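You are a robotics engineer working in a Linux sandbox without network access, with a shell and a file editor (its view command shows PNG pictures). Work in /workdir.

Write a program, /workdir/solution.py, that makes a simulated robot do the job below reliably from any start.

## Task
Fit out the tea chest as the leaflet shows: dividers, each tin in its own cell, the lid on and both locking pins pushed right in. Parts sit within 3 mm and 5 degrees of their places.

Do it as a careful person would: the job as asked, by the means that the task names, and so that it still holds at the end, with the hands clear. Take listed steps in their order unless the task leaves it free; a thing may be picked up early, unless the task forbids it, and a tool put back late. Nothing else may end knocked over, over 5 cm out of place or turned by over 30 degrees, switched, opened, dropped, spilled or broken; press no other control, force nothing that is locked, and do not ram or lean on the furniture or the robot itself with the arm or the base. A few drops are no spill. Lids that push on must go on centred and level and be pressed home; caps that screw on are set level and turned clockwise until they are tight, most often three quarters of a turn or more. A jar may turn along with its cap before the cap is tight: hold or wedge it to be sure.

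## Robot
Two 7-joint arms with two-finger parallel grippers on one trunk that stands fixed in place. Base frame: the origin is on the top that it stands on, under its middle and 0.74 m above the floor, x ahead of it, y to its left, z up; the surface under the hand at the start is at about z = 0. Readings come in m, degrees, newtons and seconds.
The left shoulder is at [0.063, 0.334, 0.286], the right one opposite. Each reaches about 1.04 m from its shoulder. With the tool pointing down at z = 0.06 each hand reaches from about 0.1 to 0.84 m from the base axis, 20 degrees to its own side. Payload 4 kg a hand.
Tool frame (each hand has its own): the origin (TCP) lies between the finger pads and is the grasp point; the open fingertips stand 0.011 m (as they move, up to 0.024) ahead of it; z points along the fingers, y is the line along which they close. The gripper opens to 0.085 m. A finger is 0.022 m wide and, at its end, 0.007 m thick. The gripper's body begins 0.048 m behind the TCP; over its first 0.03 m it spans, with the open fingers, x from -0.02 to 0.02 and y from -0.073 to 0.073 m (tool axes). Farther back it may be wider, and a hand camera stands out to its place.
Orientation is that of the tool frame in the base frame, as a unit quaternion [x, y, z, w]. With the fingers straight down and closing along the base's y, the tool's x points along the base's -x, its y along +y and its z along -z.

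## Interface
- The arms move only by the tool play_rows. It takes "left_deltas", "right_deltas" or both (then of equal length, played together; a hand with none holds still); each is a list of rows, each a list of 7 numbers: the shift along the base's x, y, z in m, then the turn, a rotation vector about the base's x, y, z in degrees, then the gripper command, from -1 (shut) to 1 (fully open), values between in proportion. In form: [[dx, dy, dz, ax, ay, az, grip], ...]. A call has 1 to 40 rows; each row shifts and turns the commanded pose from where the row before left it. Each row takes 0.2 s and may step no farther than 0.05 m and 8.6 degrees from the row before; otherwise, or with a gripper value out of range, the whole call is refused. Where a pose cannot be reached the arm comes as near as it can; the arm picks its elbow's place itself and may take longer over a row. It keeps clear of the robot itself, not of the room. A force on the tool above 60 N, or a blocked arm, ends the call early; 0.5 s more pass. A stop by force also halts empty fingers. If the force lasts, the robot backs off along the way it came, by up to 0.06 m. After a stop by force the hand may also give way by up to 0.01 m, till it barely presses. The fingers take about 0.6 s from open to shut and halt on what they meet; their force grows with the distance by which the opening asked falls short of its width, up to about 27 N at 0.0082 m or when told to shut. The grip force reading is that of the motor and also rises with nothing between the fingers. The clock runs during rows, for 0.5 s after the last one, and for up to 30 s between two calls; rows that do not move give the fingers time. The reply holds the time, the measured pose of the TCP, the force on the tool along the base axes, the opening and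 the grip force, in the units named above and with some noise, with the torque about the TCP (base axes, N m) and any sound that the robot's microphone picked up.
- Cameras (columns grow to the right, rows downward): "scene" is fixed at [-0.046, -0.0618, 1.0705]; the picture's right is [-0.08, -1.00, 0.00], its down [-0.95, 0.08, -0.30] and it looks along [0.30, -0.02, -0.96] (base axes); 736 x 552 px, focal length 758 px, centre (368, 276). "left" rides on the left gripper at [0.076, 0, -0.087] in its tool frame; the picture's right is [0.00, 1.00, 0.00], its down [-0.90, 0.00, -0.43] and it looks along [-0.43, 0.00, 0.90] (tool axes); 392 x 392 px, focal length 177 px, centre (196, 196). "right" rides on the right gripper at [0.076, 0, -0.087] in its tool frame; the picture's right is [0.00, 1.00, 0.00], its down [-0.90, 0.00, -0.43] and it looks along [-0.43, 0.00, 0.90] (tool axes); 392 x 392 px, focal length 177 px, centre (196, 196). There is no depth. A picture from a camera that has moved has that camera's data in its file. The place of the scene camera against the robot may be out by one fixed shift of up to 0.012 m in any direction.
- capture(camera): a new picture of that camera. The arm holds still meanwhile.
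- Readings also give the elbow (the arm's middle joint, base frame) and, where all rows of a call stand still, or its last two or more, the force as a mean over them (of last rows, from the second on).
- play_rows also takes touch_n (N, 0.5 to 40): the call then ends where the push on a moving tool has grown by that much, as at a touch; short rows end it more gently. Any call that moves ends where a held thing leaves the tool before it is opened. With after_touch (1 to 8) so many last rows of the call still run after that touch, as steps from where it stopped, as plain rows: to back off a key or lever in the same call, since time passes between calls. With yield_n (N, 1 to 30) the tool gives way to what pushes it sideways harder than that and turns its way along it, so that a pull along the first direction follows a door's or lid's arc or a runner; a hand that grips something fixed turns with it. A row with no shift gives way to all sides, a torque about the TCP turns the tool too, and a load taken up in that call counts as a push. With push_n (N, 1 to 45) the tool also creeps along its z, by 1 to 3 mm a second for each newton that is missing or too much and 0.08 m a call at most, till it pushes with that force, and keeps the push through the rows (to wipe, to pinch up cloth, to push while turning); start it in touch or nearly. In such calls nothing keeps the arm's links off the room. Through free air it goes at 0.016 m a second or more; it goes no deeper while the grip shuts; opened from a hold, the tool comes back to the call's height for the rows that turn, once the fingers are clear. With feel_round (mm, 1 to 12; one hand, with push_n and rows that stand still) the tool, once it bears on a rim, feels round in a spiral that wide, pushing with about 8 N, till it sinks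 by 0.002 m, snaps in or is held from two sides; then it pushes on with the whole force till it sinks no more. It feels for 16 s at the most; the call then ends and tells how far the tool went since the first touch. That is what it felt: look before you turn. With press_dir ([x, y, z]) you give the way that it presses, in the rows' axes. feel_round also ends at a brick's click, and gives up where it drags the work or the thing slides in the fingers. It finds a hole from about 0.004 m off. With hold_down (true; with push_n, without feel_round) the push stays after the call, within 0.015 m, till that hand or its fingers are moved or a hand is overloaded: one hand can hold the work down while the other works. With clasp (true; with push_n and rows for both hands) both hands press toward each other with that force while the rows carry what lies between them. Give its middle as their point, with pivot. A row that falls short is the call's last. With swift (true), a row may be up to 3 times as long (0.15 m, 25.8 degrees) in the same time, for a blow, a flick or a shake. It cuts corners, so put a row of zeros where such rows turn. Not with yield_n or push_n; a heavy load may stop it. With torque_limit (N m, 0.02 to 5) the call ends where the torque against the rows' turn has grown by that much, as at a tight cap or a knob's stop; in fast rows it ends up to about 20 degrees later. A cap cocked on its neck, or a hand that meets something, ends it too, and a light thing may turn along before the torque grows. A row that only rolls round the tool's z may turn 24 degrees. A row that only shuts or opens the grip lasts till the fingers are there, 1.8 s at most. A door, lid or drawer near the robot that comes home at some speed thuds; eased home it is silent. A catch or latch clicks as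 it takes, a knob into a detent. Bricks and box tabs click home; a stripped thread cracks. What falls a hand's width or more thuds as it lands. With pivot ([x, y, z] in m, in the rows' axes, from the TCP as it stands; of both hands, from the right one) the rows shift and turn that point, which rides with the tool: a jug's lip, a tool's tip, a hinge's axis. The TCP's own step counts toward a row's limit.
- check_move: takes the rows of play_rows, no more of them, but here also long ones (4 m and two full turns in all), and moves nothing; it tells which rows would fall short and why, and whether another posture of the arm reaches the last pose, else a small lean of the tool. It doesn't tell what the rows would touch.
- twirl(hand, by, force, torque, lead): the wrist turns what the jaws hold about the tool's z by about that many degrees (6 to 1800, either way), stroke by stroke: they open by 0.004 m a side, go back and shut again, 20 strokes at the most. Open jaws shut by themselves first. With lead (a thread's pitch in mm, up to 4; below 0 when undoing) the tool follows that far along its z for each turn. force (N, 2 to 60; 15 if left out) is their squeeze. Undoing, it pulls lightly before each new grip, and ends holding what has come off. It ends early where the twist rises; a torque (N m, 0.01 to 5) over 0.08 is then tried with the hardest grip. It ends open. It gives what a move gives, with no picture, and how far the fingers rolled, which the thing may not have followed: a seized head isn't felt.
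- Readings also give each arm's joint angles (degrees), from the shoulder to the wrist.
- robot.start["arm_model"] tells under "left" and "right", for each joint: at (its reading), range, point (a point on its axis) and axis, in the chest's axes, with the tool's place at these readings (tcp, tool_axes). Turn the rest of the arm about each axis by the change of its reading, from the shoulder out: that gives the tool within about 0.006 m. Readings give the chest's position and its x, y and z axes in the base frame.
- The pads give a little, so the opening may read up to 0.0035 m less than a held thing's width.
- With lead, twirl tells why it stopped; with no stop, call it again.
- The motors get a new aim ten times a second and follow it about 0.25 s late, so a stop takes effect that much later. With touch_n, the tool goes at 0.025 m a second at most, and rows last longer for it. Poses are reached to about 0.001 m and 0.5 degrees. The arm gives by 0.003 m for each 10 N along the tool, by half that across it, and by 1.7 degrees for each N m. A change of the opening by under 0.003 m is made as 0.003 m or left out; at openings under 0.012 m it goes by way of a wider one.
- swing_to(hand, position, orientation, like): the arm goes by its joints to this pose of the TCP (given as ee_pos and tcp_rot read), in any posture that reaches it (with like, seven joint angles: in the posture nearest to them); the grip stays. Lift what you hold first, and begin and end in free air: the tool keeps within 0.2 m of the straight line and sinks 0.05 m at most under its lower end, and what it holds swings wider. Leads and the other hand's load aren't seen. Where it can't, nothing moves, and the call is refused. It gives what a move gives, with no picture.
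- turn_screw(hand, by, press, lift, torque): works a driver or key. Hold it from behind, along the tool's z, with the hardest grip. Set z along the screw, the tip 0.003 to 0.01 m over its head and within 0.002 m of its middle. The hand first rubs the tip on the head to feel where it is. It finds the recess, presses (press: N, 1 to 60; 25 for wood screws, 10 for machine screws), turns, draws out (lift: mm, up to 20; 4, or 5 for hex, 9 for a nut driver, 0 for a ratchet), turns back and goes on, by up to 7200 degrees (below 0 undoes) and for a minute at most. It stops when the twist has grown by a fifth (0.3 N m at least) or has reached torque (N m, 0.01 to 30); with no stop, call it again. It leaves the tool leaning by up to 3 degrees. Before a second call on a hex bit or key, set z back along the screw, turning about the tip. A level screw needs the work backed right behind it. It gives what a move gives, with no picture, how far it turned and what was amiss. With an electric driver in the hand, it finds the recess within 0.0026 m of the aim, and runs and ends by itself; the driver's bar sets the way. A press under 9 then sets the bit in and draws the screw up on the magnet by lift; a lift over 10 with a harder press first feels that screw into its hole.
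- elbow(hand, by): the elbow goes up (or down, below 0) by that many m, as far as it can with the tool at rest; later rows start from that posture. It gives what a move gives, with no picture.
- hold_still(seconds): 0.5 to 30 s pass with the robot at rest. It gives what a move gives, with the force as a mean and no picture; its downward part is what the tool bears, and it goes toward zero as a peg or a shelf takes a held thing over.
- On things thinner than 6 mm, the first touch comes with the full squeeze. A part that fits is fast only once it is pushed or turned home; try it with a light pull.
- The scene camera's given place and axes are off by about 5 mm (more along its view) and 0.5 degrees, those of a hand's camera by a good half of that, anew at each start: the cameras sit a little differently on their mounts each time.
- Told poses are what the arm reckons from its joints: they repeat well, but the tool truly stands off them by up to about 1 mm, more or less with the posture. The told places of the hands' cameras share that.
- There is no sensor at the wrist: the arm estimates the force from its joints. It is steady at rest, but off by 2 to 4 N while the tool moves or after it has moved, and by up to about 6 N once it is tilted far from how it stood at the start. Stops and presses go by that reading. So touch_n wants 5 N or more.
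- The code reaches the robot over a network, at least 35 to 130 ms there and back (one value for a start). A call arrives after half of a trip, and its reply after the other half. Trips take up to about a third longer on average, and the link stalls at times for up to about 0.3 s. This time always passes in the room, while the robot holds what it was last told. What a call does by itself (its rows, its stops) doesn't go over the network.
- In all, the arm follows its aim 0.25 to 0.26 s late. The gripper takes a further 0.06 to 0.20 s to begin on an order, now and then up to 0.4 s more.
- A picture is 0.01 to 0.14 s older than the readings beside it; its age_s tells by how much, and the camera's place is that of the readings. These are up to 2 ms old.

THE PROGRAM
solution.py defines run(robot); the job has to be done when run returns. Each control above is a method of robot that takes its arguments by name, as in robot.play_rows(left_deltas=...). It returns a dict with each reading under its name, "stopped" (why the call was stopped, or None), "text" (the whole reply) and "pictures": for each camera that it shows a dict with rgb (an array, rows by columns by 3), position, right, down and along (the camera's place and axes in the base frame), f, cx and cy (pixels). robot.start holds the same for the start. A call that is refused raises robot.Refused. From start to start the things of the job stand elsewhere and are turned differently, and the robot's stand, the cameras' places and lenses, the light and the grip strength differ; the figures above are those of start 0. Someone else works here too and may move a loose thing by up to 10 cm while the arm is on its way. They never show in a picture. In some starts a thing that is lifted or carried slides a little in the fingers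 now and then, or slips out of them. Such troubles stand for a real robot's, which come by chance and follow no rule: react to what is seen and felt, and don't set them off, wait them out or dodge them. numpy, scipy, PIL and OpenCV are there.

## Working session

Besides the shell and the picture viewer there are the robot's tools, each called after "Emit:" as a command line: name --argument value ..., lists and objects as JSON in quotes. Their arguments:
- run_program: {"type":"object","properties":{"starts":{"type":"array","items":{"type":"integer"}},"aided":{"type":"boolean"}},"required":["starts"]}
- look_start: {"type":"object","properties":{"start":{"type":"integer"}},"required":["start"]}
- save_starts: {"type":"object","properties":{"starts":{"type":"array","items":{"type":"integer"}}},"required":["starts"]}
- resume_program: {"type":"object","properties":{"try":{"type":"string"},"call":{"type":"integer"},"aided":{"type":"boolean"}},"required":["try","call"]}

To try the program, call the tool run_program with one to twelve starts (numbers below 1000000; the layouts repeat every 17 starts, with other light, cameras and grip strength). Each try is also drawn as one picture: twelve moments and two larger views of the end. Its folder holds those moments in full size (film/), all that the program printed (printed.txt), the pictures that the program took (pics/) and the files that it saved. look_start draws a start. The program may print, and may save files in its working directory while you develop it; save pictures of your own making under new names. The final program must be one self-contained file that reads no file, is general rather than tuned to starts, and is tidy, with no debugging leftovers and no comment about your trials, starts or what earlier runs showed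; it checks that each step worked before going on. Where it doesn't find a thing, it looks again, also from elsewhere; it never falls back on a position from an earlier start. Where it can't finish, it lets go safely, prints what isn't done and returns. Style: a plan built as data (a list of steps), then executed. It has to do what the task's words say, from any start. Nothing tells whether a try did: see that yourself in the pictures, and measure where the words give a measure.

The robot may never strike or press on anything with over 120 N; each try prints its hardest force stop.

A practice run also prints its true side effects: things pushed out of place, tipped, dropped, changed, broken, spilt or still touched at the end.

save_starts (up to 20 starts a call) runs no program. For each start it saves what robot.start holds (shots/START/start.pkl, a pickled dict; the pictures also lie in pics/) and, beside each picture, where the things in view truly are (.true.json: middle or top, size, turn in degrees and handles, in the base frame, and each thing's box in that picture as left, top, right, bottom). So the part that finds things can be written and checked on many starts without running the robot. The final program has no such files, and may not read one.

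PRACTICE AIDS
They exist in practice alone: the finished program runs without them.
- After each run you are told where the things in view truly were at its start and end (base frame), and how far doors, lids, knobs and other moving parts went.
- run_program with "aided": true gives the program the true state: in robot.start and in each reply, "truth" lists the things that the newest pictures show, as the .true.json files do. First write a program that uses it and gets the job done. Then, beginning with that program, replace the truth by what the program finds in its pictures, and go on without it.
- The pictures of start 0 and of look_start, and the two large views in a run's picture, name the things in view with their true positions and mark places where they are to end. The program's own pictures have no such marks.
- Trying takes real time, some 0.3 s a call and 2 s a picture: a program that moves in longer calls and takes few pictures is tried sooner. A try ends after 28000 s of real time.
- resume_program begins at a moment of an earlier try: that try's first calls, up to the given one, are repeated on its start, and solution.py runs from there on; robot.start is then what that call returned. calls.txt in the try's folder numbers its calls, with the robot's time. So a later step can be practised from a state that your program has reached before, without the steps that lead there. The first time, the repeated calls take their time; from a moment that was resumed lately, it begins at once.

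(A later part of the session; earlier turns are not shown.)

```bash
cd /workdir; cat > tmp/xlib.py <<'E'
import numpy as np, time, os, pickle
from scipy.spatial.transform import Rotation as Rot
DOWN=Rot.from_quat([0,1,0,0])
def down(yaw=0,pitch=0,roll=0):
    return Rot.from_euler('z',yaw,degrees=True)*Rot.from_euler('y',pitch,degrees=True)*Rot.from_euler('x',roll,degrees=True)*DOWN
class X:
    def __init__(s,robot):
        s.r=robot; s.last=robot.start; s.g={'left':1,'right':1}; s.n=0; s.log=[]
        s.p={h:np.array(robot.start[h+'_ee_pos']) for h in s.g}
        s.R={h:Rot.from_quat(robot.start[h+'_tcp_rot']) for h in s.g}
    def sync(s,h):
        s.p[h]=np.array(s.last[h+'_ee_pos']); s.R[h]=Rot.from_quat(s.last[h+'_tcp_rot'])
    def go(s,h,p=None,R=None,g=None,step=0.04,ang=8,**kw):
        p=s.p[h] if p is None else np.array(p,float); R=s.R[h] if R is None else R
        if g is not None: s.g[h]=g
        d=p-s.p[h]; rv=np.degrees((R*s.R[h].inv()).as_rotvec())
        n=int(max(1,np.ceil(np.linalg.norm(d)/step),np.ceil(np.linalg.norm(rv)/ang)))
        rows=[[*map(float,d/n),*map(float,rv/n),s.g[h]]]*n
        for i in range(0,n,40):
            t=time.time()
            s.last=s.r.play_rows(**{h+'_deltas':rows[i:i+40]},**kw)
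            if s.last['stopped']: print('STOP',s.last['stopped']); break
        s.p[h]=p; s.R[h]=R
        e=np.array(s.last[h+'_ee_pos'])-p
        print(h,'go',np.round(p,4),'err',np.round(e*1000,1),round(np.degrees((Rot.from_quat(s.last[h+'_tcp_rot'])*R.inv()).magnitude()),2),'F',s.last[h+'_force'],'q',s.last[h+'_joint angles'],'t',s.last['time'],'gap',s.last[h+'_finger_gap'],list(s.last['pictures']),round(time.time()-t,2))
        if s.last['stopped']: s.sync(h)
        return s.last
    def cap(s,c,name=None):
        r=s.r.capture(camera=c); s.last=r
        p=dict(r['pictures'][c]); p['cam']=c; p['name']=name
        for k in r:
            if k not in('pictures',): p[k]=r[k]
        s.log.append(p); return p
    def save(s):
        pickle.dump(s.log,open('log.pkl','wb'))
E
cat > tmp/x1.py <<'E'
def run(robot):
    print(os.getcwd(), os.listdir('.'), os.path.exists('/workdir/tmp'), [a for a in dir(robot) if not a.startswith('__')])
    print(len(robot.start.get('truth',[])), robot.start.get('truth'))
    x=X(robot)
    x.go('left',[0.50,-0.05,0.36])
    print(x.last['text'])
    x.go('left',[0.42,-0.05,0.33],down(0,-30))
    x.cap('left'); print(x.last['text'])
    for y in (0.04,-0.03,-0.1,-0.17):
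        x.go('left',[0.50,y,0.20],down(0,0)); x.cap('left')
    for y in (-0.17,-0.1,-0.03,0.04):
        x.go('left',[0.47,y,0.14],down(0,0)); x.cap('left')
    x.go('left',[0.36,-0.11,0.20],down(0,0)); x.cap('left')
    x.go('left',[0.36,-0.11,0.10],down(0,0)); x.cap('left')
    x.go('left',[0.30,-0.11,0.09],down(0,0)); x.cap('left')
    x.go('left',[0.30,-0.11,0.09],down(-90,0)); x.cap('left')
    x.go('left',[0.30,-0.07,0.11],down(-90,0)); x.cap('left')
    x.go('left',[0.30,-0.07,0.2],down(0,0))
    x.go('left',[0.40,0.2,0.16],down(0,0)); x.cap('left')
    x.go('left',[0.36,0.3,0.13],down(-90,0)); x.cap('left')
    x.go('left',[0.3,0.3,0.3],down(0,0))
    x.go('right',[0.35,-0.36,0.2]); x.cap('right')
    x.go('right',[0.28,-0.36,0.09]); x.cap('right')
    x.go('right',[0.35,-0.36,0.08]); x.cap('right')
    x.go('right',[0.44,-0.36,0.05]); x.cap('right')
    x.go('right',[0.44,-0.36,0.2])
    x.go('right',[0.2,-0.36,0.2])
    x.go('right',[0.19,-0.36,0.07]); x.cap('right')
    x.go('right',[0.3,-0.45,0.3])
    x.cap('scene')
    print(x.last.get('truth'))
    print(robot.check_move(right_deltas=[[-0.3,0,-0.25,0,0,0,1]]))
    x.save()
E
cat tmp/xlib.py tmp/x1.py > solution.py
```

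```text
(no output)
```

Emit:
run_program --starts '[0]' --aided true

```text
start 0: the program ran to its end; ended at 51 s after 50 calls; force stops 0; side effects: none; picture: runs/002_start0/film.png
truly, at the start (base frame, m): long divider middle [0.213, -0.365, 0.029], turned -89.0 degrees; short divider middle [0.303, -0.364, 0.029], turned -89.0 degrees; long divider middle [0.258, -0.364, 0.029], turned -89.0 degrees; short divider middle [0.348, -0.363, 0.029], turned -89.0 degrees; red tea tin middle [0.379, -0.479, 0.041], turned -53.0 degrees; blue tea tin middle [0.3, 0.005, 0.019], turned 2.0 degrees; yellow tea tin middle [0.309, -0.477, 0.041], turned 170.0 degrees; green tea tin middle [0.116, 0.064, 0.032], turned -15.0 degrees; black tea tin middle [0.068, -0.452, 0.032], turned 83.0 degrees; orange tea tin middle [0.065, 0.132, 0.032], turned 180.0 degrees; purple tea tin middle [0.421, 0.071, 0.041], turned -88.0 degrees; white tea tin middle [0.085, 0.225, 0.032], turned -60.0 degrees; pink tea tin middle [0.356, 0.069, 0.041], turned -88.0 degrees; chest lid middle [0.356, 0.214, 0.044], turned -88.0 degrees; locking pin middle [0.403, -0.33, 0.019], turned 91.0 degrees; locking pin middle [0.404, -0.388, 0.019], turned -89.0 degrees
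truly, at the end (base frame, m): long divider middle [0.213, -0.365, 0.029], turned -89.0 degrees; short divider middle [0.303, -0.364, 0.029], turned -89.0 degrees; long divider middle [0.258, -0.364, 0.029], turned -89.0 degrees; short divider middle [0.348, -0.363, 0.029], turned -89.0 degrees; red tea tin middle [0.379, -0.479, 0.041], turned -53.0 degrees; blue tea tin middle [0.3, 0.005, 0.019], turned 2.0 degrees; yellow tea tin middle [0.309, -0.477, 0.041], turned 170.0 degrees; green tea tin middle [0.116, 0.064, 0.032], turned -15.0 degrees; black tea tin middle [0.068, -0.452, 0.032], turned 83.0 degrees; orange tea tin middle [0.065, 0.132, 0.032], turned 180.0 degrees; purple tea tin middle [0.421, 0.071, 0.041], turned -88.0 degrees; white tea tin middle [0.085, 0.225, 0.032], turned -60.0 degrees; pink tea tin middle [0.356, 0.069, 0.041], turned -88.0 degrees; chest lid middle [0.356, 0.214, 0.044], turned -88.0 degrees; locking pin middle [0.403, -0.33, 0.019], turned 91.0 degrees; locking pin middle [0.404, -0.388, 0.019], turned -89.0 degrees
d would fall short': "row 1 (row 1: the arm would meet the robot's body; short by 0.107 m and 0.0 degrees; another posture of the arm reaches the last pose)", 'truth': [{'name': 'long divider', 'centre': [0.213, -0.365, 0.029], 'size': [0.164, 0.005, 0.04], 'yaw': -89.0, 'tilt': 0, 'foot_top_z': [0.009, 0.049]}, {'name': 'short divider', 'centre': [0.303, -0.364, 0.029], 'size': [0.134, 0.005, 0.04], 'yaw': -89.0, 'tilt': 0, 'foot_top_z': [0.009, 0.049]}, {'name': 'long divider', 'centre': [0.258, -0.364, 0.029], 'size': [0.164, 0.005, 0.04], 'yaw': -89.0, 'tilt': 0, 'foot_top_z': [0.009, 0.049]}, {'name': 'short divider', 'centre': [0.348, -0.363, 0.029], 'size': [0.134, 0.005, 0.04], 'yaw': -89.0, 'tilt': 0,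 'foot_top_z': [0.009, 0.049]}, {'name': 'red tea tin', 'centre': [0.379, -0.479, 0.041], 'size': [0.047, 0.037, 0.063], 'yaw': -53.0, 'tilt': 0, 'foot_top_z': [0.009, 0.072]}, {'name': 'blue tea tin', 'centre': [0.3, 0.005, 0.019], 'size': [0.047, 0.037, 0.063], 'yaw': 2.0, 'tilt': 90, 'foot_top_z': [0.0, 0.037]}, {'name': 'yellow tea tin', 'centre': [0.309, -0.477, 0.041], 'size': [0.047, 0.037, 0.063], 'yaw': 170.0, 'tilt': 0, 'foot_top_z': [0.009, 0.072]}, {'name': 'green tea tin', 'centre': [0.116, 0.064, 0.032], 'size': [0.047, 0.037, 0.063], 'yaw': -15.0, 'tilt': 0, 'foot_top_z': [0.0, 0.063]}, {'name': 'black tea tin', 'centre': [0.068, -0.452, 0.032], 'size': [0.047, 0.037, 0.063], 'yaw': 83.0, 'tilt': 0, 'foot_top_z': [0.0, 0.063]}, {'name': 'orange tea tin', 'centre': [0.065, 0.132, 0.032], 'size': [0.047, 0.037, 0.063], 'yaw': 180.0, 'tilt': 0, 'foot_top_z': [0.0, 0.063]}, {'name': 'purple tea tin', 'centre': [0.421, 0.071, 0.041], 'size': [0.047, 0.037, 0.063], 'yaw': -88.0, 'tilt': 0, 'foot_top_z': [0.009, 0.072]}, {'name': 'white tea tin', 'centre': [0.085, 0.225, 0.032], 'size': [0.047, 0.037, 0.063], 'yaw': -60.0, 'tilt': 0, 'foot_top_z': [0.0, 0.063]}, {'name': 'pink tea tin', 'centre': [0.356, 0.069, 0.041], 'size': [0.047, 0.037, 0.063], 'yaw': -88.0, 'tilt': 0, 'foot_top_z': [0.009, 0.072]}, {'name': 'chest lid', 'centre': [0.356, 0.214, 0.044], 'size': [0.187, 0.157, 0.069], 'yaw': -88.0, 'tilt': 0, 'foot_top_z': [0.009, 0.078]}, {'name': 'locking pin', 'centre': [0.403, -0.33, 0.019], 'size': [0.027, 0.012, 0.012], 'yaw': 91.0, 'tilt': 0, 'foot_top_z': [0.013, 0.025]}, {'name': 'locking pin', 'centre': [0.404, -0.388, 0.019], 'size': [0.027, 0.012, 0.012], 'yaw': -89.0, 'tilt': 0, 'foot_top_z': [0.013, 0.025]}], 'pictures': {}}
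```

```bash
cd /workdir; ls runs/002_start0 runs/002_start0/pics | head -40; cut -c1-330 runs/002_start0/printed.txt | head -90; tail -1 runs/002_start0/printed.txt | cut -c1-1500; head -8 runs/002_start0/calls.txt
```

```text
runs/002_start0:
calls.txt
film
film.png
log.pkl
pics
printed.txt
solution.py

runs/002_start0/pics:
000_left.json
000_left.png
000_right.json
000_right.png
000_scene.json
000_scene.png
003_left.json
003_left.png
006_left.json
006_left.png
008_left.json
008_left.png
010_left.json
010_left.png
012_left.json
012_left.png
015_left.json
015_left.png
017_left.json
017_left.png
019_left.json
019_left.png
021_left.json
021_left.png
024_left.json
024_left.png
026_left.json
026_left.png
028_left.json
028_left.png
/workdir/runs/002_start0 ['.link', 'solution.py', 'printed.txt', 'pics'] True ['Refused', '_answer', '_n', 'start']
16 [{'name': 'long divider', 'centre': [0.213, -0.365, 0.029], 'size': [0.164, 0.005, 0.04], 'yaw': -89.0, 'tilt': 0, 'foot_top_z': [0.009, 0.049]}, {'name': 'short divider', 'centre': [0.303, -0.364, 0.029], 'size': [0.134, 0.005, 0.04], 'yaw': -89.0, 'tilt': 0, 'foot_top_z': [0.009, 0.049]}, {'name': 'long divider', 'centre': 
left go [ 0.5  -0.05  0.36] err [-0.6 -0.2 -0.2] 0.11 F [0.1, -1.4, 0.2] q [36.7, 41.1, -12.5, 37.6, 8.4, 101.8, 135.6] t 1.4 gap 0.0851 [] 0.9
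time: 1.4
left_ee_pos: [0.4994, -0.0502, 0.3598]
left_tcp_rot: [0.0, 1.0, 0.0, 0.001]
left_force: [0.1, -1.4, 0.2]
left_torque: [0.07, 0.03, 0.06]
left_finger_gap: 0.0851
left_grip_force: 0.0
left_joint angles: [36.7, 41.1, -12.5, 37.6, 8.4, 101.8, 135.6]
left_elbow: [0.2839, 0.1699, 0.604]
right_ee_pos: [0.4008, -0.471, 0.3532]
right_tcp_rot: [0.0, 1.0, 0.0, 0.0]
right_force: [0.0, -0.1, 0.0]
right_torque: [0.04, 0.0, -0.02]
right_finger_gap: 0.0851
right_grip_force: 0.1
right_joint angles: [20.3, 9.5, 51.8, 90.8, -7.5, 83.4, -148.0]
right_elbow: [0.1329, -0.311, 0.7]
left joints allow a turn about the tool's z of: [40.0, -330.0]
chest position: [-0.0001, -0.0001, 0.2857]
chest axes: [[1.0, 0.0, 0.0], [0.0, 1.0, 0.0], [0.0, 0.0, 1.0]]
left go [ 0.42 -0.05  0.33] err [-0.1 -0.1  0.2] 0.23 F [-1.7, 0.3, 0.3] q [57.7, 18.2, -5.1, 88.0, 31.7, 62.6, 105.7] t 3.0 gap 0.0851 [] 1.0
taken
left go [0.5  0.04 0.2 ] err [ 0.  -1.  -0.2] 0.23 F [-0.2, -0.7, -1.7] q [27.1, 35.2, -10.8, 78.2, 6.7, 67.2, 141.6] t 5.4 gap 0.0851 [] 1.37
left go [ 0.5  -0.03  0.2 ] err [0.6 0.1 0.3] 0.11 F [0.7, -0.7, -1.0] q [34.2, 40.5, -9.7, 68.0, 6.6, 72.0, 136.6] t 7.2 gap 0.0851 [] 1.04
left go [ 0.5 -0.1  0.2] err [0.7 0.9 0.1] 0.28 F [0.3, -0.5, -0.8] q [40.2, 47.6, -9.7, 54.2, 7.4, 78.9, 131.9] t 8.2 gap 0.0851 [] 0.65
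left go [ 0.5  -0.17  0.2 ] err [ 0.2  0.5 -0.4] 0.2 F [0.3, 1.1, -0.1] q [46.0, 57.3, -9.4, 34.1, 7.9, 89.1, 128.9] t 9.4 gap 0.0851 [] 0.72
left go [ 0.47 -0.17  0.14] err [ 0.4  0.1 -0.5] 0.11 F [-0.6, 0.0, -0.7] q [46.8, 55.2, -9.9, 49.9, 8.4, 75.5, 125.5] t 11.3 gap 0.0851 [] 1.09
left go [ 0.47 -0.1   0.14] err [ 0.2 -0.1 -0.1] 0.26 F [-2.0, 0.6, -2.1] q [41.6, 47.1, -9.4, 66.8, 7.4, 66.6, 129.2] t 12.4 gap 0.0851 [] 0.65
left go [ 0.47 -0.03  0.14] err [ 0.1 -0.2  0. ] 0.26 F [-1.0, -0.9, -0.6] q [35.1, 41.1, -10.6, 79.1, 7.9, 60.4, 133.1] t 13.4 gap 0.0851 [] 0.64
left go [0.47 0.04 0.14] err [ 0.3  0.7 -1.4] 0.16 F [0.0, -1.2, -2.1] q [28.7, 36.2, -10.2, 89.1, 7.3, 55.5, 139.0] t 15.2 gap 0.0851 [] 1.06
left go [ 0.36 -0.11  0.2 ] err [0.1 0.  0. ] 0.11 F [1.1, 0.7, 0.5] q [49.4, 35.8, -10.8, 77.0, 6.8, 67.8, 119.4] t 17.6 gap 0.0851 [] 1.4
left go [ 0.36 -0.11  0.1 ] err [ 0.5 -0.3 -0.4] 0.2 F [0.0, -0.1, -0.3] q [49.3, 42.8, -10.7, 84.5, 9.0, 53.6, 117.6] t 18.8 gap 0.0851 [] 0.74
left go [ 0.3  -0.11  0.09] err [0.6 0.3 0.6] 0.26 F [-0.5, 1.3, -0.9] q [55.1, 40.1, -9.8, 92.2, 8.5, 48.3, 111.9] t 20.0 gap 0.0851 [] 0.69
left go [ 0.3  -0.11  0.09] err [ 0.1 -0.6  0.4] 0.18 F [0.4, -0.9, -0.8] q [34.1, 49.8, -47.9, 91.1, 41.6, 58.3, 175.2] t 23.8 gap 0.0851 [] 2.23
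left go [ 0.3  -0.07  0.11] err [-0.5  0.   0.4] 0.14 F [-0.1, -1.2, -2.0] q [25.6, 48.3, -57.1, 97.6, 46.0, 60.5, 171.6] t 24.8 gap 0.0851 [] 0.63
left go [ 0.3  -0.07  0.2 ] err [-0.5 -0.3  0.3] 0.23 F [-0.1, -1.0, -1.1] q [33.4, 32.8, -40.3, 90.9, 22.7, 64.6, 101.0] t 27.8 gap 0.0851 [] 1.8
left go [0.4  0.2  0.16] err [-0.6  0.7 -0.1] 0.43 F [-0.5, 0.4, -0.9] q [-10.5, 24.2, -41.1, 113.5, 20.2, 49.5, 138.8] t 30.0 gap 0.0851 [] 1.31
left go [0.36 0.3  0.13] err [0.9 0.1 0.1] 0.3 F [-0.8, -0.6, -1.0] q [-37.0, 85.3, -119.2, 126.2, 68.0, 109.8, 175.5] t 33.2 gap 0.0851 [] 2.1
left go [0.3 0.3 0.3] err [ 0.2 -0.2  0.5] 0.49 F [-1.7, -0.8, -1.6] q [-58.9, 46.4, -123.0, 113.8, 37.6, 95.0, 109.0] t 36.2 gap 0.0851 [] 1.85
right go [ 0.35 -0.36  0.2 ] err [-0.9  0.7 -0.1] 0.11 F [-0.5, 1.5, -1.3] q [33.2, 6.4, 43.4, 123.5, -5.6, 52.0, -166.4] t 38.0 gap 0.0851 [] 1.21
right go [ 0.28 -0.36  0.09] err [-1.  -0.3 -0.6] 0.0 F [-0.2, 0.5, -1.5] q [20.7, 16.4, 35.4, 145.0, -24.3, 23.4, -143.8] t 39.5 gap 0.0851 [] 1.04
right go [ 0.35 -0.36  0.08] err [-0.3  0.  -0.6] 0.26 F [-1.5, 1.4, -2.1] q [19.4, 24.5, 33.0, 133.7, -28.1, 28.4, -143.6] t 40.6 gap 0.0851 [] 0.64
right go [ 0.44 -0.36  0.05] err [-0.3 -0.1 -0.8] 0.11 F [-0.3, 1.2, -1.4] q [16.7, 36.1, 30.0, 119.0, -32.5, 33.2, -143.5] t 41.9 gap 0.0851 [] 0.85
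right go [ 0.44 -0.36  0.2 ] err [-0.8 -0.2 -0.8] 0.11 F [-0.8, 0.4, -2.1] q [28.3, 19.8, 43.4, 109.1, -16.1, 57.2, -157.7] t 43.4 gap 0.0851 [] 0.92
right go [ 0.2  -0.36  0.2 ] err [0.1 0.3 0.4] 0.0 F [-0.2, 1.5, -1.2] q [-9.4, -15.7, 2.2, 140.9, 0.7, 54.8, -168.8] t 47.5 gap 0.0851 [] 2.49
right go [ 0.19 -0.36  0.07] err [ 10.    0.3 124.7] 0.0 F [-0.5, 1.7, -0.9] q [-9.5, -15.0, 2.2, 141.8, 0.7, 53.2, -168.7] t 48.3 gap 0.0851 [] 0.65
right go [ 0.3  -0.45  0.3 ] err [  8.7  -0.6 125. ] 0.0 F [-0.5, 1.4, -1.2] q [-13.8, -5.4, 10.8, 89.9, 1.0, 95.4, -155.4] t 51.1 gap 0.0851 [] 1.73
[{'name': 'long divider', 'centre': [0.213, -0.365, 0.029], 'size': [0.164, 0.005, 0.04], 'yaw': -89.0, 'tilt': 0, 'foot_top_z': [0.009, 0.049]}, {'name': 'short divider', 'centre': [0.303, -0.364, 0.029], 'size': [0.134, 0.005, 0.04], 'yaw': -89.0, 'tilt': 0, 'foot_top_z': [0.009, 0.049]}, {'name': 'long divider', 'centre': [0.
{'stopped': None, 'text': "right hand would fall short: row 1 (row 1: the arm would meet the robot's body; short by 0.107 m and 0.0 degrees; another posture of the arm reaches the last pose)", 'right hand would fall short': "row 1 (row 1: the arm would meet the robot's body; short by 0.107 m and 0.0 degrees; another posture of t
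{'stopped': None, 'text': "right hand would fall short: row 1 (row 1: the arm would meet the robot's body; short by 0.107 m and 0.0 degrees; another posture of the arm reaches the last pose)", 'right hand would fall short': "row 1 (row 1: the arm would meet the robot's body; short by 0.107 m and 0.0 degrees; another posture of the arm reaches the last pose)", 'truth': [{'name': 'long divider', 'centre': [0.213, -0.365, 0.029], 'size': [0.164, 0.005, 0.04], 'yaw': -89.0, 'tilt': 0, 'foot_top_z': [0.009, 0.049]}, {'name': 'short divider', 'centre': [0.303, -0.364, 0.029], 'size': [0.134, 0.005, 0.04], 'yaw': -89.0, 'tilt': 0, 'foot_top_z': [0.009, 0.049]}, {'name': 'long divider', 'centre': [0.258, -0.364, 0.029], 'size': [0.164, 0.005, 0.04], 'yaw': -89.0, 'tilt': 0, 'foot_top_z': [0.009, 0.049]}, {'name': 'short divider', 'centre': [0.348, -0.363, 0.029], 'size': [0.134, 0.005, 0.04], 'yaw': -89.0, 'tilt': 0, 'foot_top_z': [0.009, 0.049]}, {'name': 'red tea tin', 'centre': [0.379, -0.479, 0.041], 'size': [0.047, 0.037, 0.063], 'yaw': -53.0, 'tilt': 0, 'foot_top_z': [0.009, 0.072]}, {'name': 'blue tea tin', 'centre': [0.3, 0.005, 0.019], 'size': [0.047, 0.037, 0.063], 'yaw': 2.0, 'tilt': 90, 'foot_top_z': [0.0, 0.037]}, {'name': 'yellow tea tin', 'centre': [0.309, -0.477, 0.041], 'size': [0.047, 0.037, 0.063], 'yaw': 170.0, 'tilt': 0, 'foot_top_z': [0.009, 0.072]}, {'name': 'green tea tin', 'centre': [0.116, 0.064, 0.032], 'size': [0.047, 0.037, 0.063], 'yaw': -15.0, 'tilt': 0
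1 1.4 s play_rows
2 3.0 s play_rows
3 3.0 s capture
4 5.4 s play_rows
5 5.4 s capture
6 7.2 s play_rows
7 7.2 s capture
8 8.2 s play_rows
```

```bash
cd /workdir; cat > tmp/mont.py <<'E'
import sys
from PIL import Image, ImageDraw
def mont(files,out,cols=3,scale=2,crop=None):
    ims=[]
    for f in files:
        im=Image.open(f).convert('RGB') if isinstance(f,str) else Image.fromarray(f)
        if crop: im=im.crop(crop)
        im=im.resize((int(im.width*scale),int(im.height*scale)),Image.BICUBIC)
        if isinstance(f,str): ImageDraw.Draw(im).text((3,3),f.split('/')[-1],fill=(255,255,0))
        ims.append(im)
    w=max(i.width for i in ims);h=max(i.height for i in ims)
    W=Image.new('RGB',(w*min(cols,len(ims)),h*((len(ims)+cols-1)//cols)))
    for i,im in enumerate(ims): W.paste(im,((i%cols)*w,(i//cols)*h))
    W.save(out)
if __name__=='__main__':
    mont(sys.argv[5:],sys.argv[1],int(sys.argv[2]),float(sys.argv[3]),eval(sys.argv[4]))
E
P=runs/002_start0/pics; ls $P/*.png | tr '\n' ' '; python3 tmp/mont.py tmp/a.png 2 2 "(0,0,392,280)" $P/005_left.png $P/003_left.png $P/006_left.png $P/010_left.png 2>&1 | tail -1; cat runs/002_start0/calls.txt | tr '\n' ';'
```

```text
runs/002_start0/pics/000_left.png runs/002_start0/pics/000_right.png runs/002_start0/pics/000_scene.png runs/002_start0/pics/003_left.png runs/002_start0/pics/006_left.png runs/002_start0/pics/008_left.png runs/002_start0/pics/010_left.png runs/002_start0/pics/012_left.png runs/002_start0/pics/015_left.png runs/002_start0/pics/017_left.png runs/002_start0/pics/019_left.png runs/002_start0/pics/021_left.png runs/002_start0/pics/024_left.png runs/002_start0/pics/026_left.png runs/002_start0/pics/028_left.png runs/002_start0/pics/031_left.png runs/002_start0/pics/033_left.png runs/002_start0/pics/037_left.png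 runs/002_start0/pics/039_left.png runs/002_start0/pics/043_right.png runs/002_start0/pics/045_right.png runs/002_start0/pics/047_right.png runs/002_start0/pics/050_right.png runs/002_start0/pics/055_right.png runs/002_start0/pics/057_scene.png FileNotFoundError: [Errno 2] No such file or directory: 'runs/002_start0/pics/005_left.png'
1 1.4 s play_rows;2 3.0 s play_rows;3 3.0 s capture;4 5.4 s play_rows;5 5.4 s capture;6 7.2 s play_rows;7 7.2 s capture;8 8.2 s play_rows;9 8.2 s capture;10 9.4 s play_rows;11 9.6 s capture;12 11.3 s play_rows;13 11.4 s capture;14 12.4 s play_rows;15 12.4 s capture;16 13.4 s play_rows;17 13.4 s capture;18 15.2 s play_rows;19 15.2 s capture;20 17.6 s play_rows;21 17.6 s capture;22 18.8 s play_rows;23 18.9 s capture;24 20.0 s play_rows;25 20.0 s capture;26 23.8 s play_rows;27 23.8 s capture;28 24.8 s play_rows;29 24.9 s capture;30 27.8 s play_rows;31 30.0 s play_rows;32 30.1 s capture;33 33.2 s play_rows;34 33.3 s capture;35 36.2 s play_rows;36 38.0 s play_rows;37 38.0 s capture;38 39.5 s play_rows;39 39.6 s capture;40 40.6 s play_rows;41 40.6 s capture;42 41.9 s play_rows;43 42.0 s capture;44 43.4 s play_rows;45 47.5 s play_rows;46 48.3 s play_rows;47 48.3 s capture;48 51.1 s play_rows;49 51.1 s capture;50 51.2 s check_move;
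```

```bash
cd /workdir; P=runs/002_start0/pics; python3 tmp/mont.py tmp/a.png 2 2 "(0,0,392,280)" $P/003_left.png $P/006_left.png $P/010_left.png $P/015_left.png $P/019_left.png $P/021_left.png;  python3 tmp/mont.py tmp/b.png 2 2 "(0,0,392,280)" $P/026_left.png $P/028_left.png $P/031_left.png $P/033_left.png $P/037_left.png $P/039_left.png; python3 tmp/mont.py tmp/c.png 2 2 "(0,0,392,280)" $P/043_right.png $P/045_right.png $P/047_right.png $P/050_right.png
```

```text
(no output)
```

View /workdir/tmp/a.png

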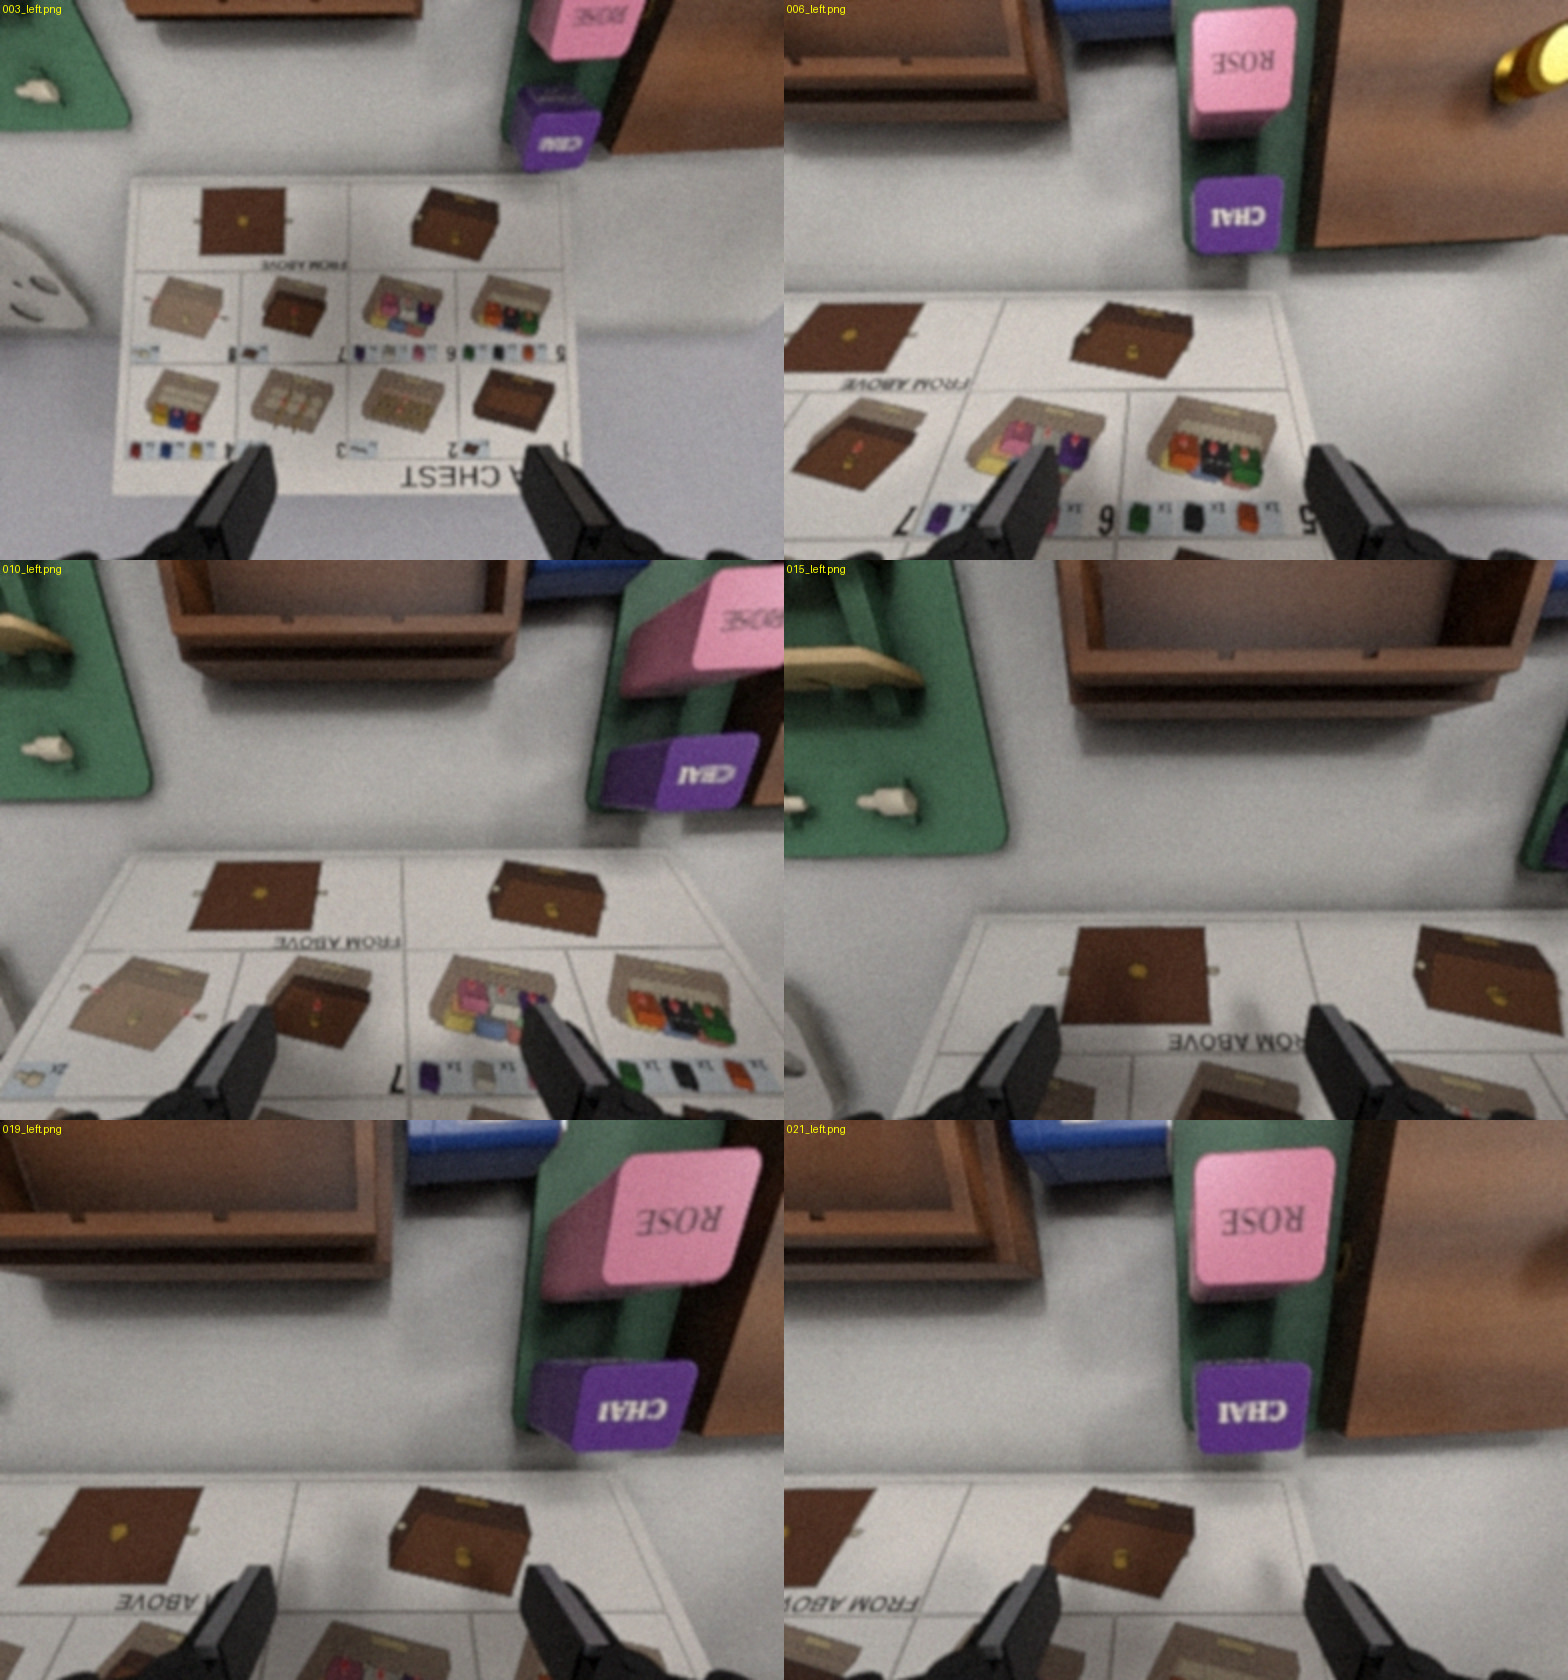

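View /workdir/tmp/b.png

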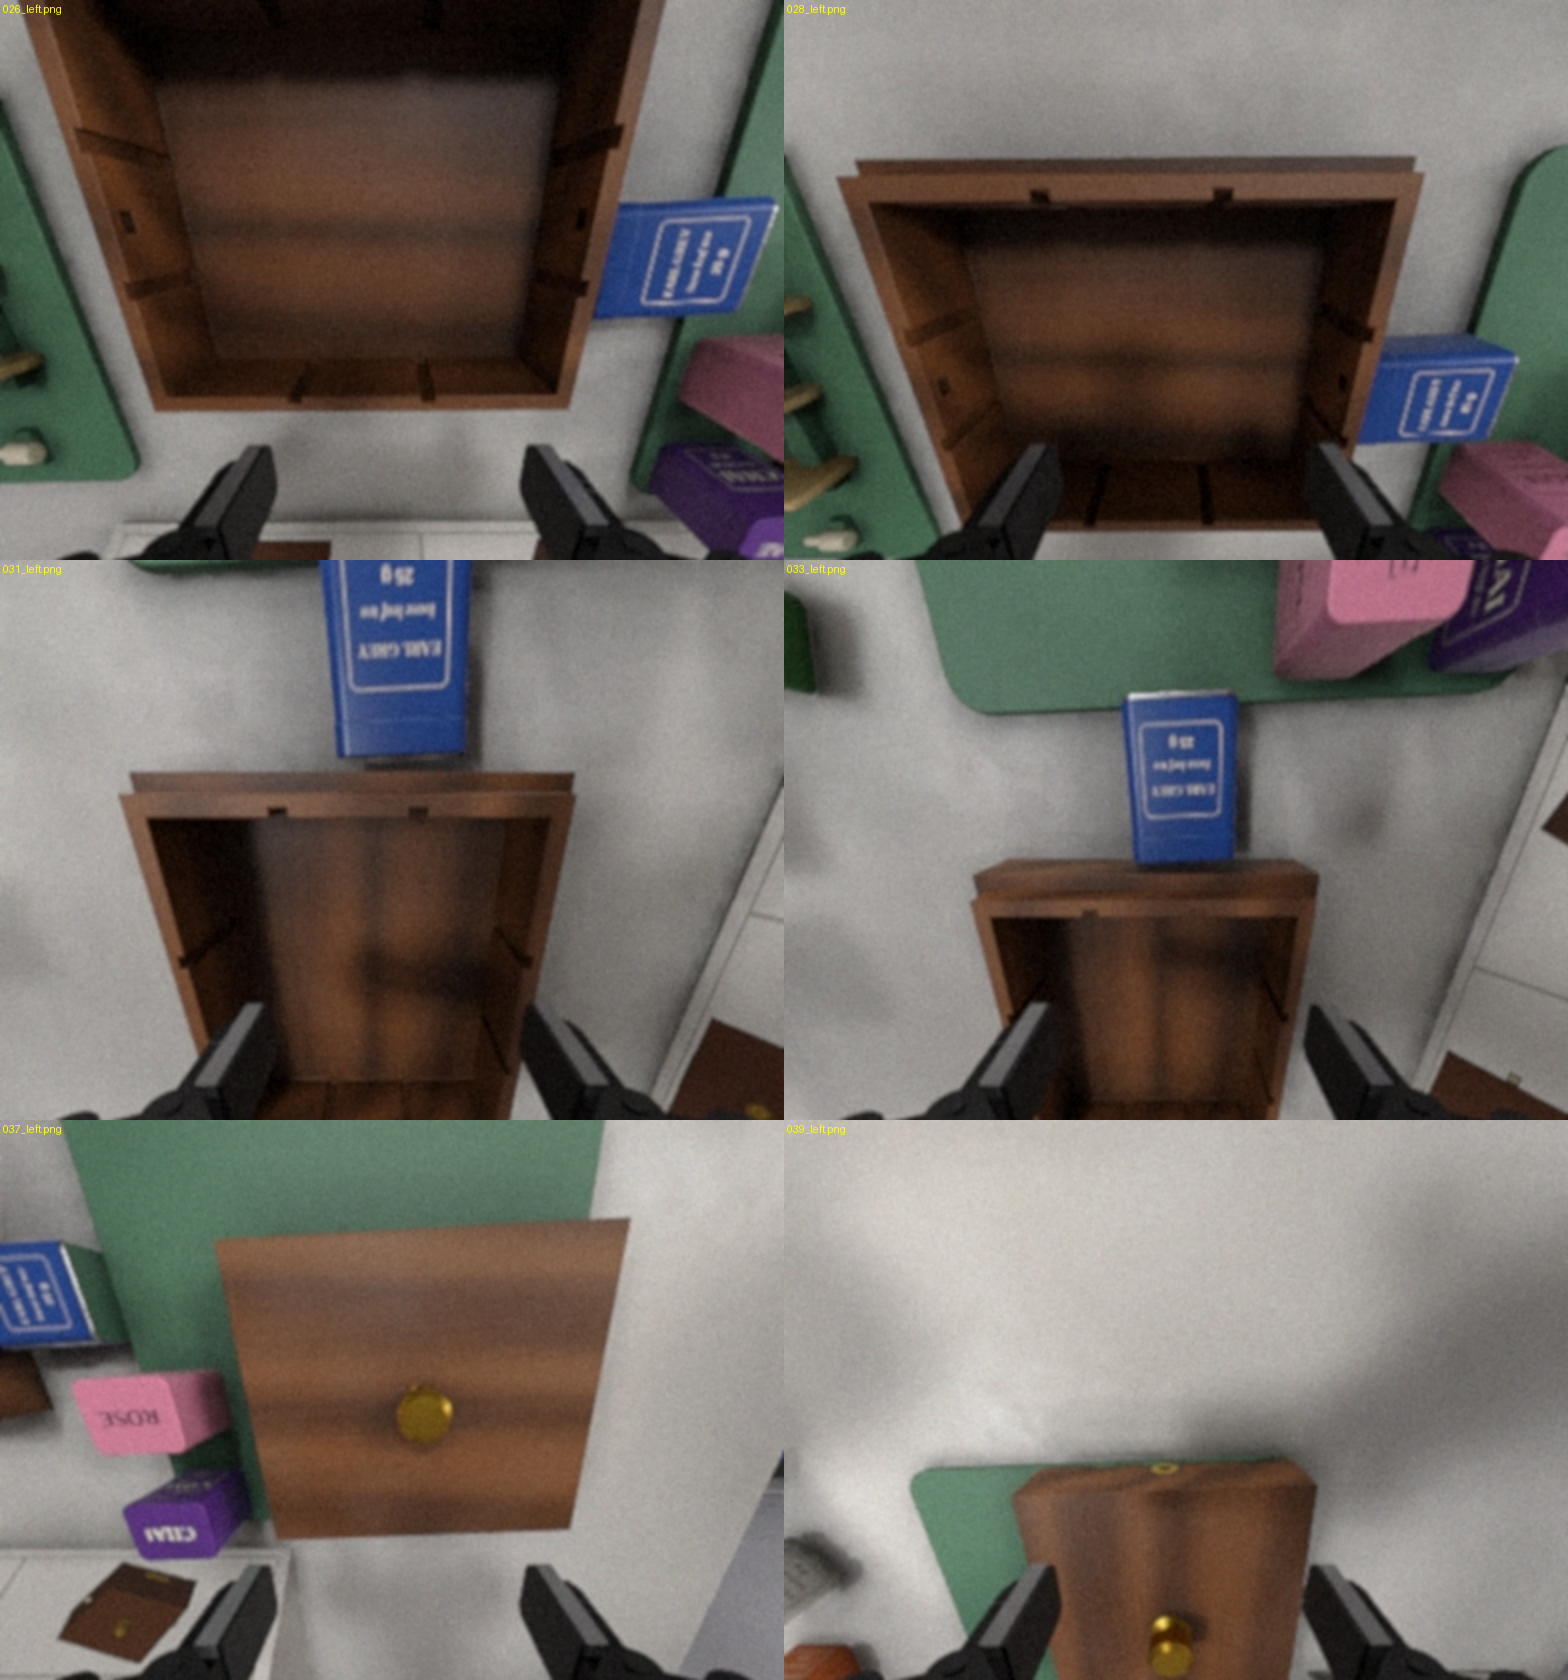

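View /workdir/tmp/c.png

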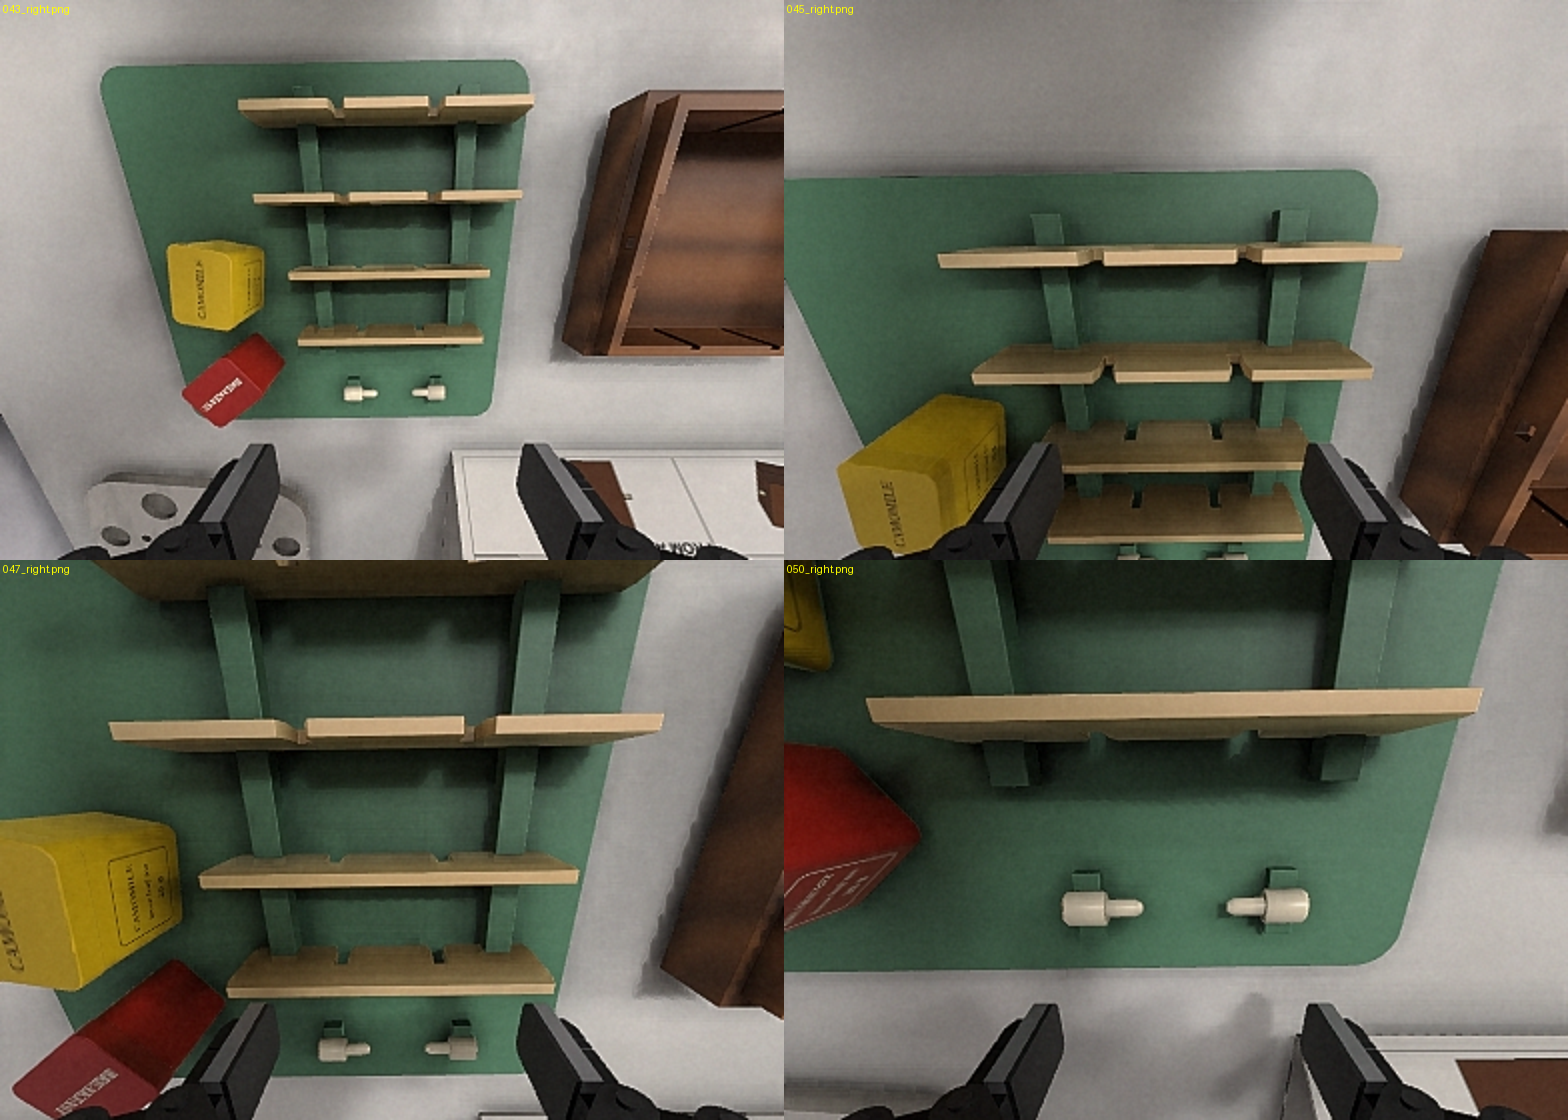

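```bash
cd /workdir; cat > tmp/leaf.py <<'E'
import cv2,numpy as np
ref=cv2.imread('shots/7/pics/000_scene.png')
im=cv2.imread('runs/002_start0/pics/003_left.png')
src=np.float32([[581,492],[112,494],[132,177],[571,176]])/2
W,H=1260,890
Hm=cv2.getPerspectiveTransform(src,np.float32([[0,0],[W,0],[W,H],[0,H]]))
base=cv2.warpPerspective(im,Hm,(W,H),flags=cv2.INTER_CUBIC)
s=cv2.imread('shots/0/pics/000_scene.png')
sift=cv2.SIFT_create(contrastThreshold=0.01)
g=cv2.GaussianBlur(cv2.resize(base,None,fx=.5,fy=.5),(0,0),1)
k0,d0=sift.detectAndCompute(g,None)
out=[]
for n in range(17):
  best=None
  for c in ('scene','left','right'):
    s=cv2.resize(cv2.imread(f'shots/{n}/pics/000_{c}.png'),None,fx=2,fy=2,interpolation=cv2.INTER_CUBIC)
    k,d=sift.detectAndCompute(s,None)
    m=[a for a,b in cv2.BFMatcher().knnMatch(d0,d,k=2) if a.distance<.85*b.distance]
    if len(m)<8: continue
    Hh,inl=cv2.findHomography(np.float32([k[a.trainIdx].pt for a in m]),np.float32([k0[a.queryIdx].pt for a in m])*2,cv2.RANSAC,6)
    if Hh is not None and (best is None or inl.sum()>best[0]): best=(inl.sum(),cv2.warpPerspective(s,Hh,(W,H),flags=cv2.INTER_CUBIC),c)
  w=best[1]
  if n==0: cv2.imwrite('tmp/b.png',w[100:,:])
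  t=np.hstack([w[110:380,940:1250],w[380:650,10:630]]); t=cv2.resize(t,None,fx=.45,fy=.45,interpolation=cv2.INTER_AREA); cv2.putText(t,str(n),(2,110),0,.6,(0,0,255),2); out.append(t)
out.append(out[0]*0)
cv2.imwrite('tmp/a.png',np.vstack([np.hstack(out[i:i+3]) for i in range(0,18,3)]))
E
python3 tmp/leaf.py; python3 -c "import torch" ; python3 -c "import sklearn"; python3 -c "import matplotlib; print('mpl')"; python3 -c "import numba"; which gcc
```

```text
Traceback (most recent call last):
  File "<string>", line 1, in <module>
    import torch
ModuleNotFoundError: No module named 'torch'
Traceback (most recent call last):
  File "<string>", line 1, in <module>
    import sklearn
ModuleNotFoundError: No module named 'sklearn'
Traceback (most recent call last):
  File "<string>", line 1, in <module>
    import matplotlib; print('mpl')
    ^^^^^^^^^^^^^^^^^
ModuleNotFoundError: No module named 'matplotlib'
Traceback (most recent call last):
  File "<string>", line 1, in <module>
    import numba
ModuleNotFoundError: No module named 'numba'
which: no gcc in (/usr/local/sbin:/usr/local/bin:/usr/sbin:/usr/bin:/sbin:/bin)
```

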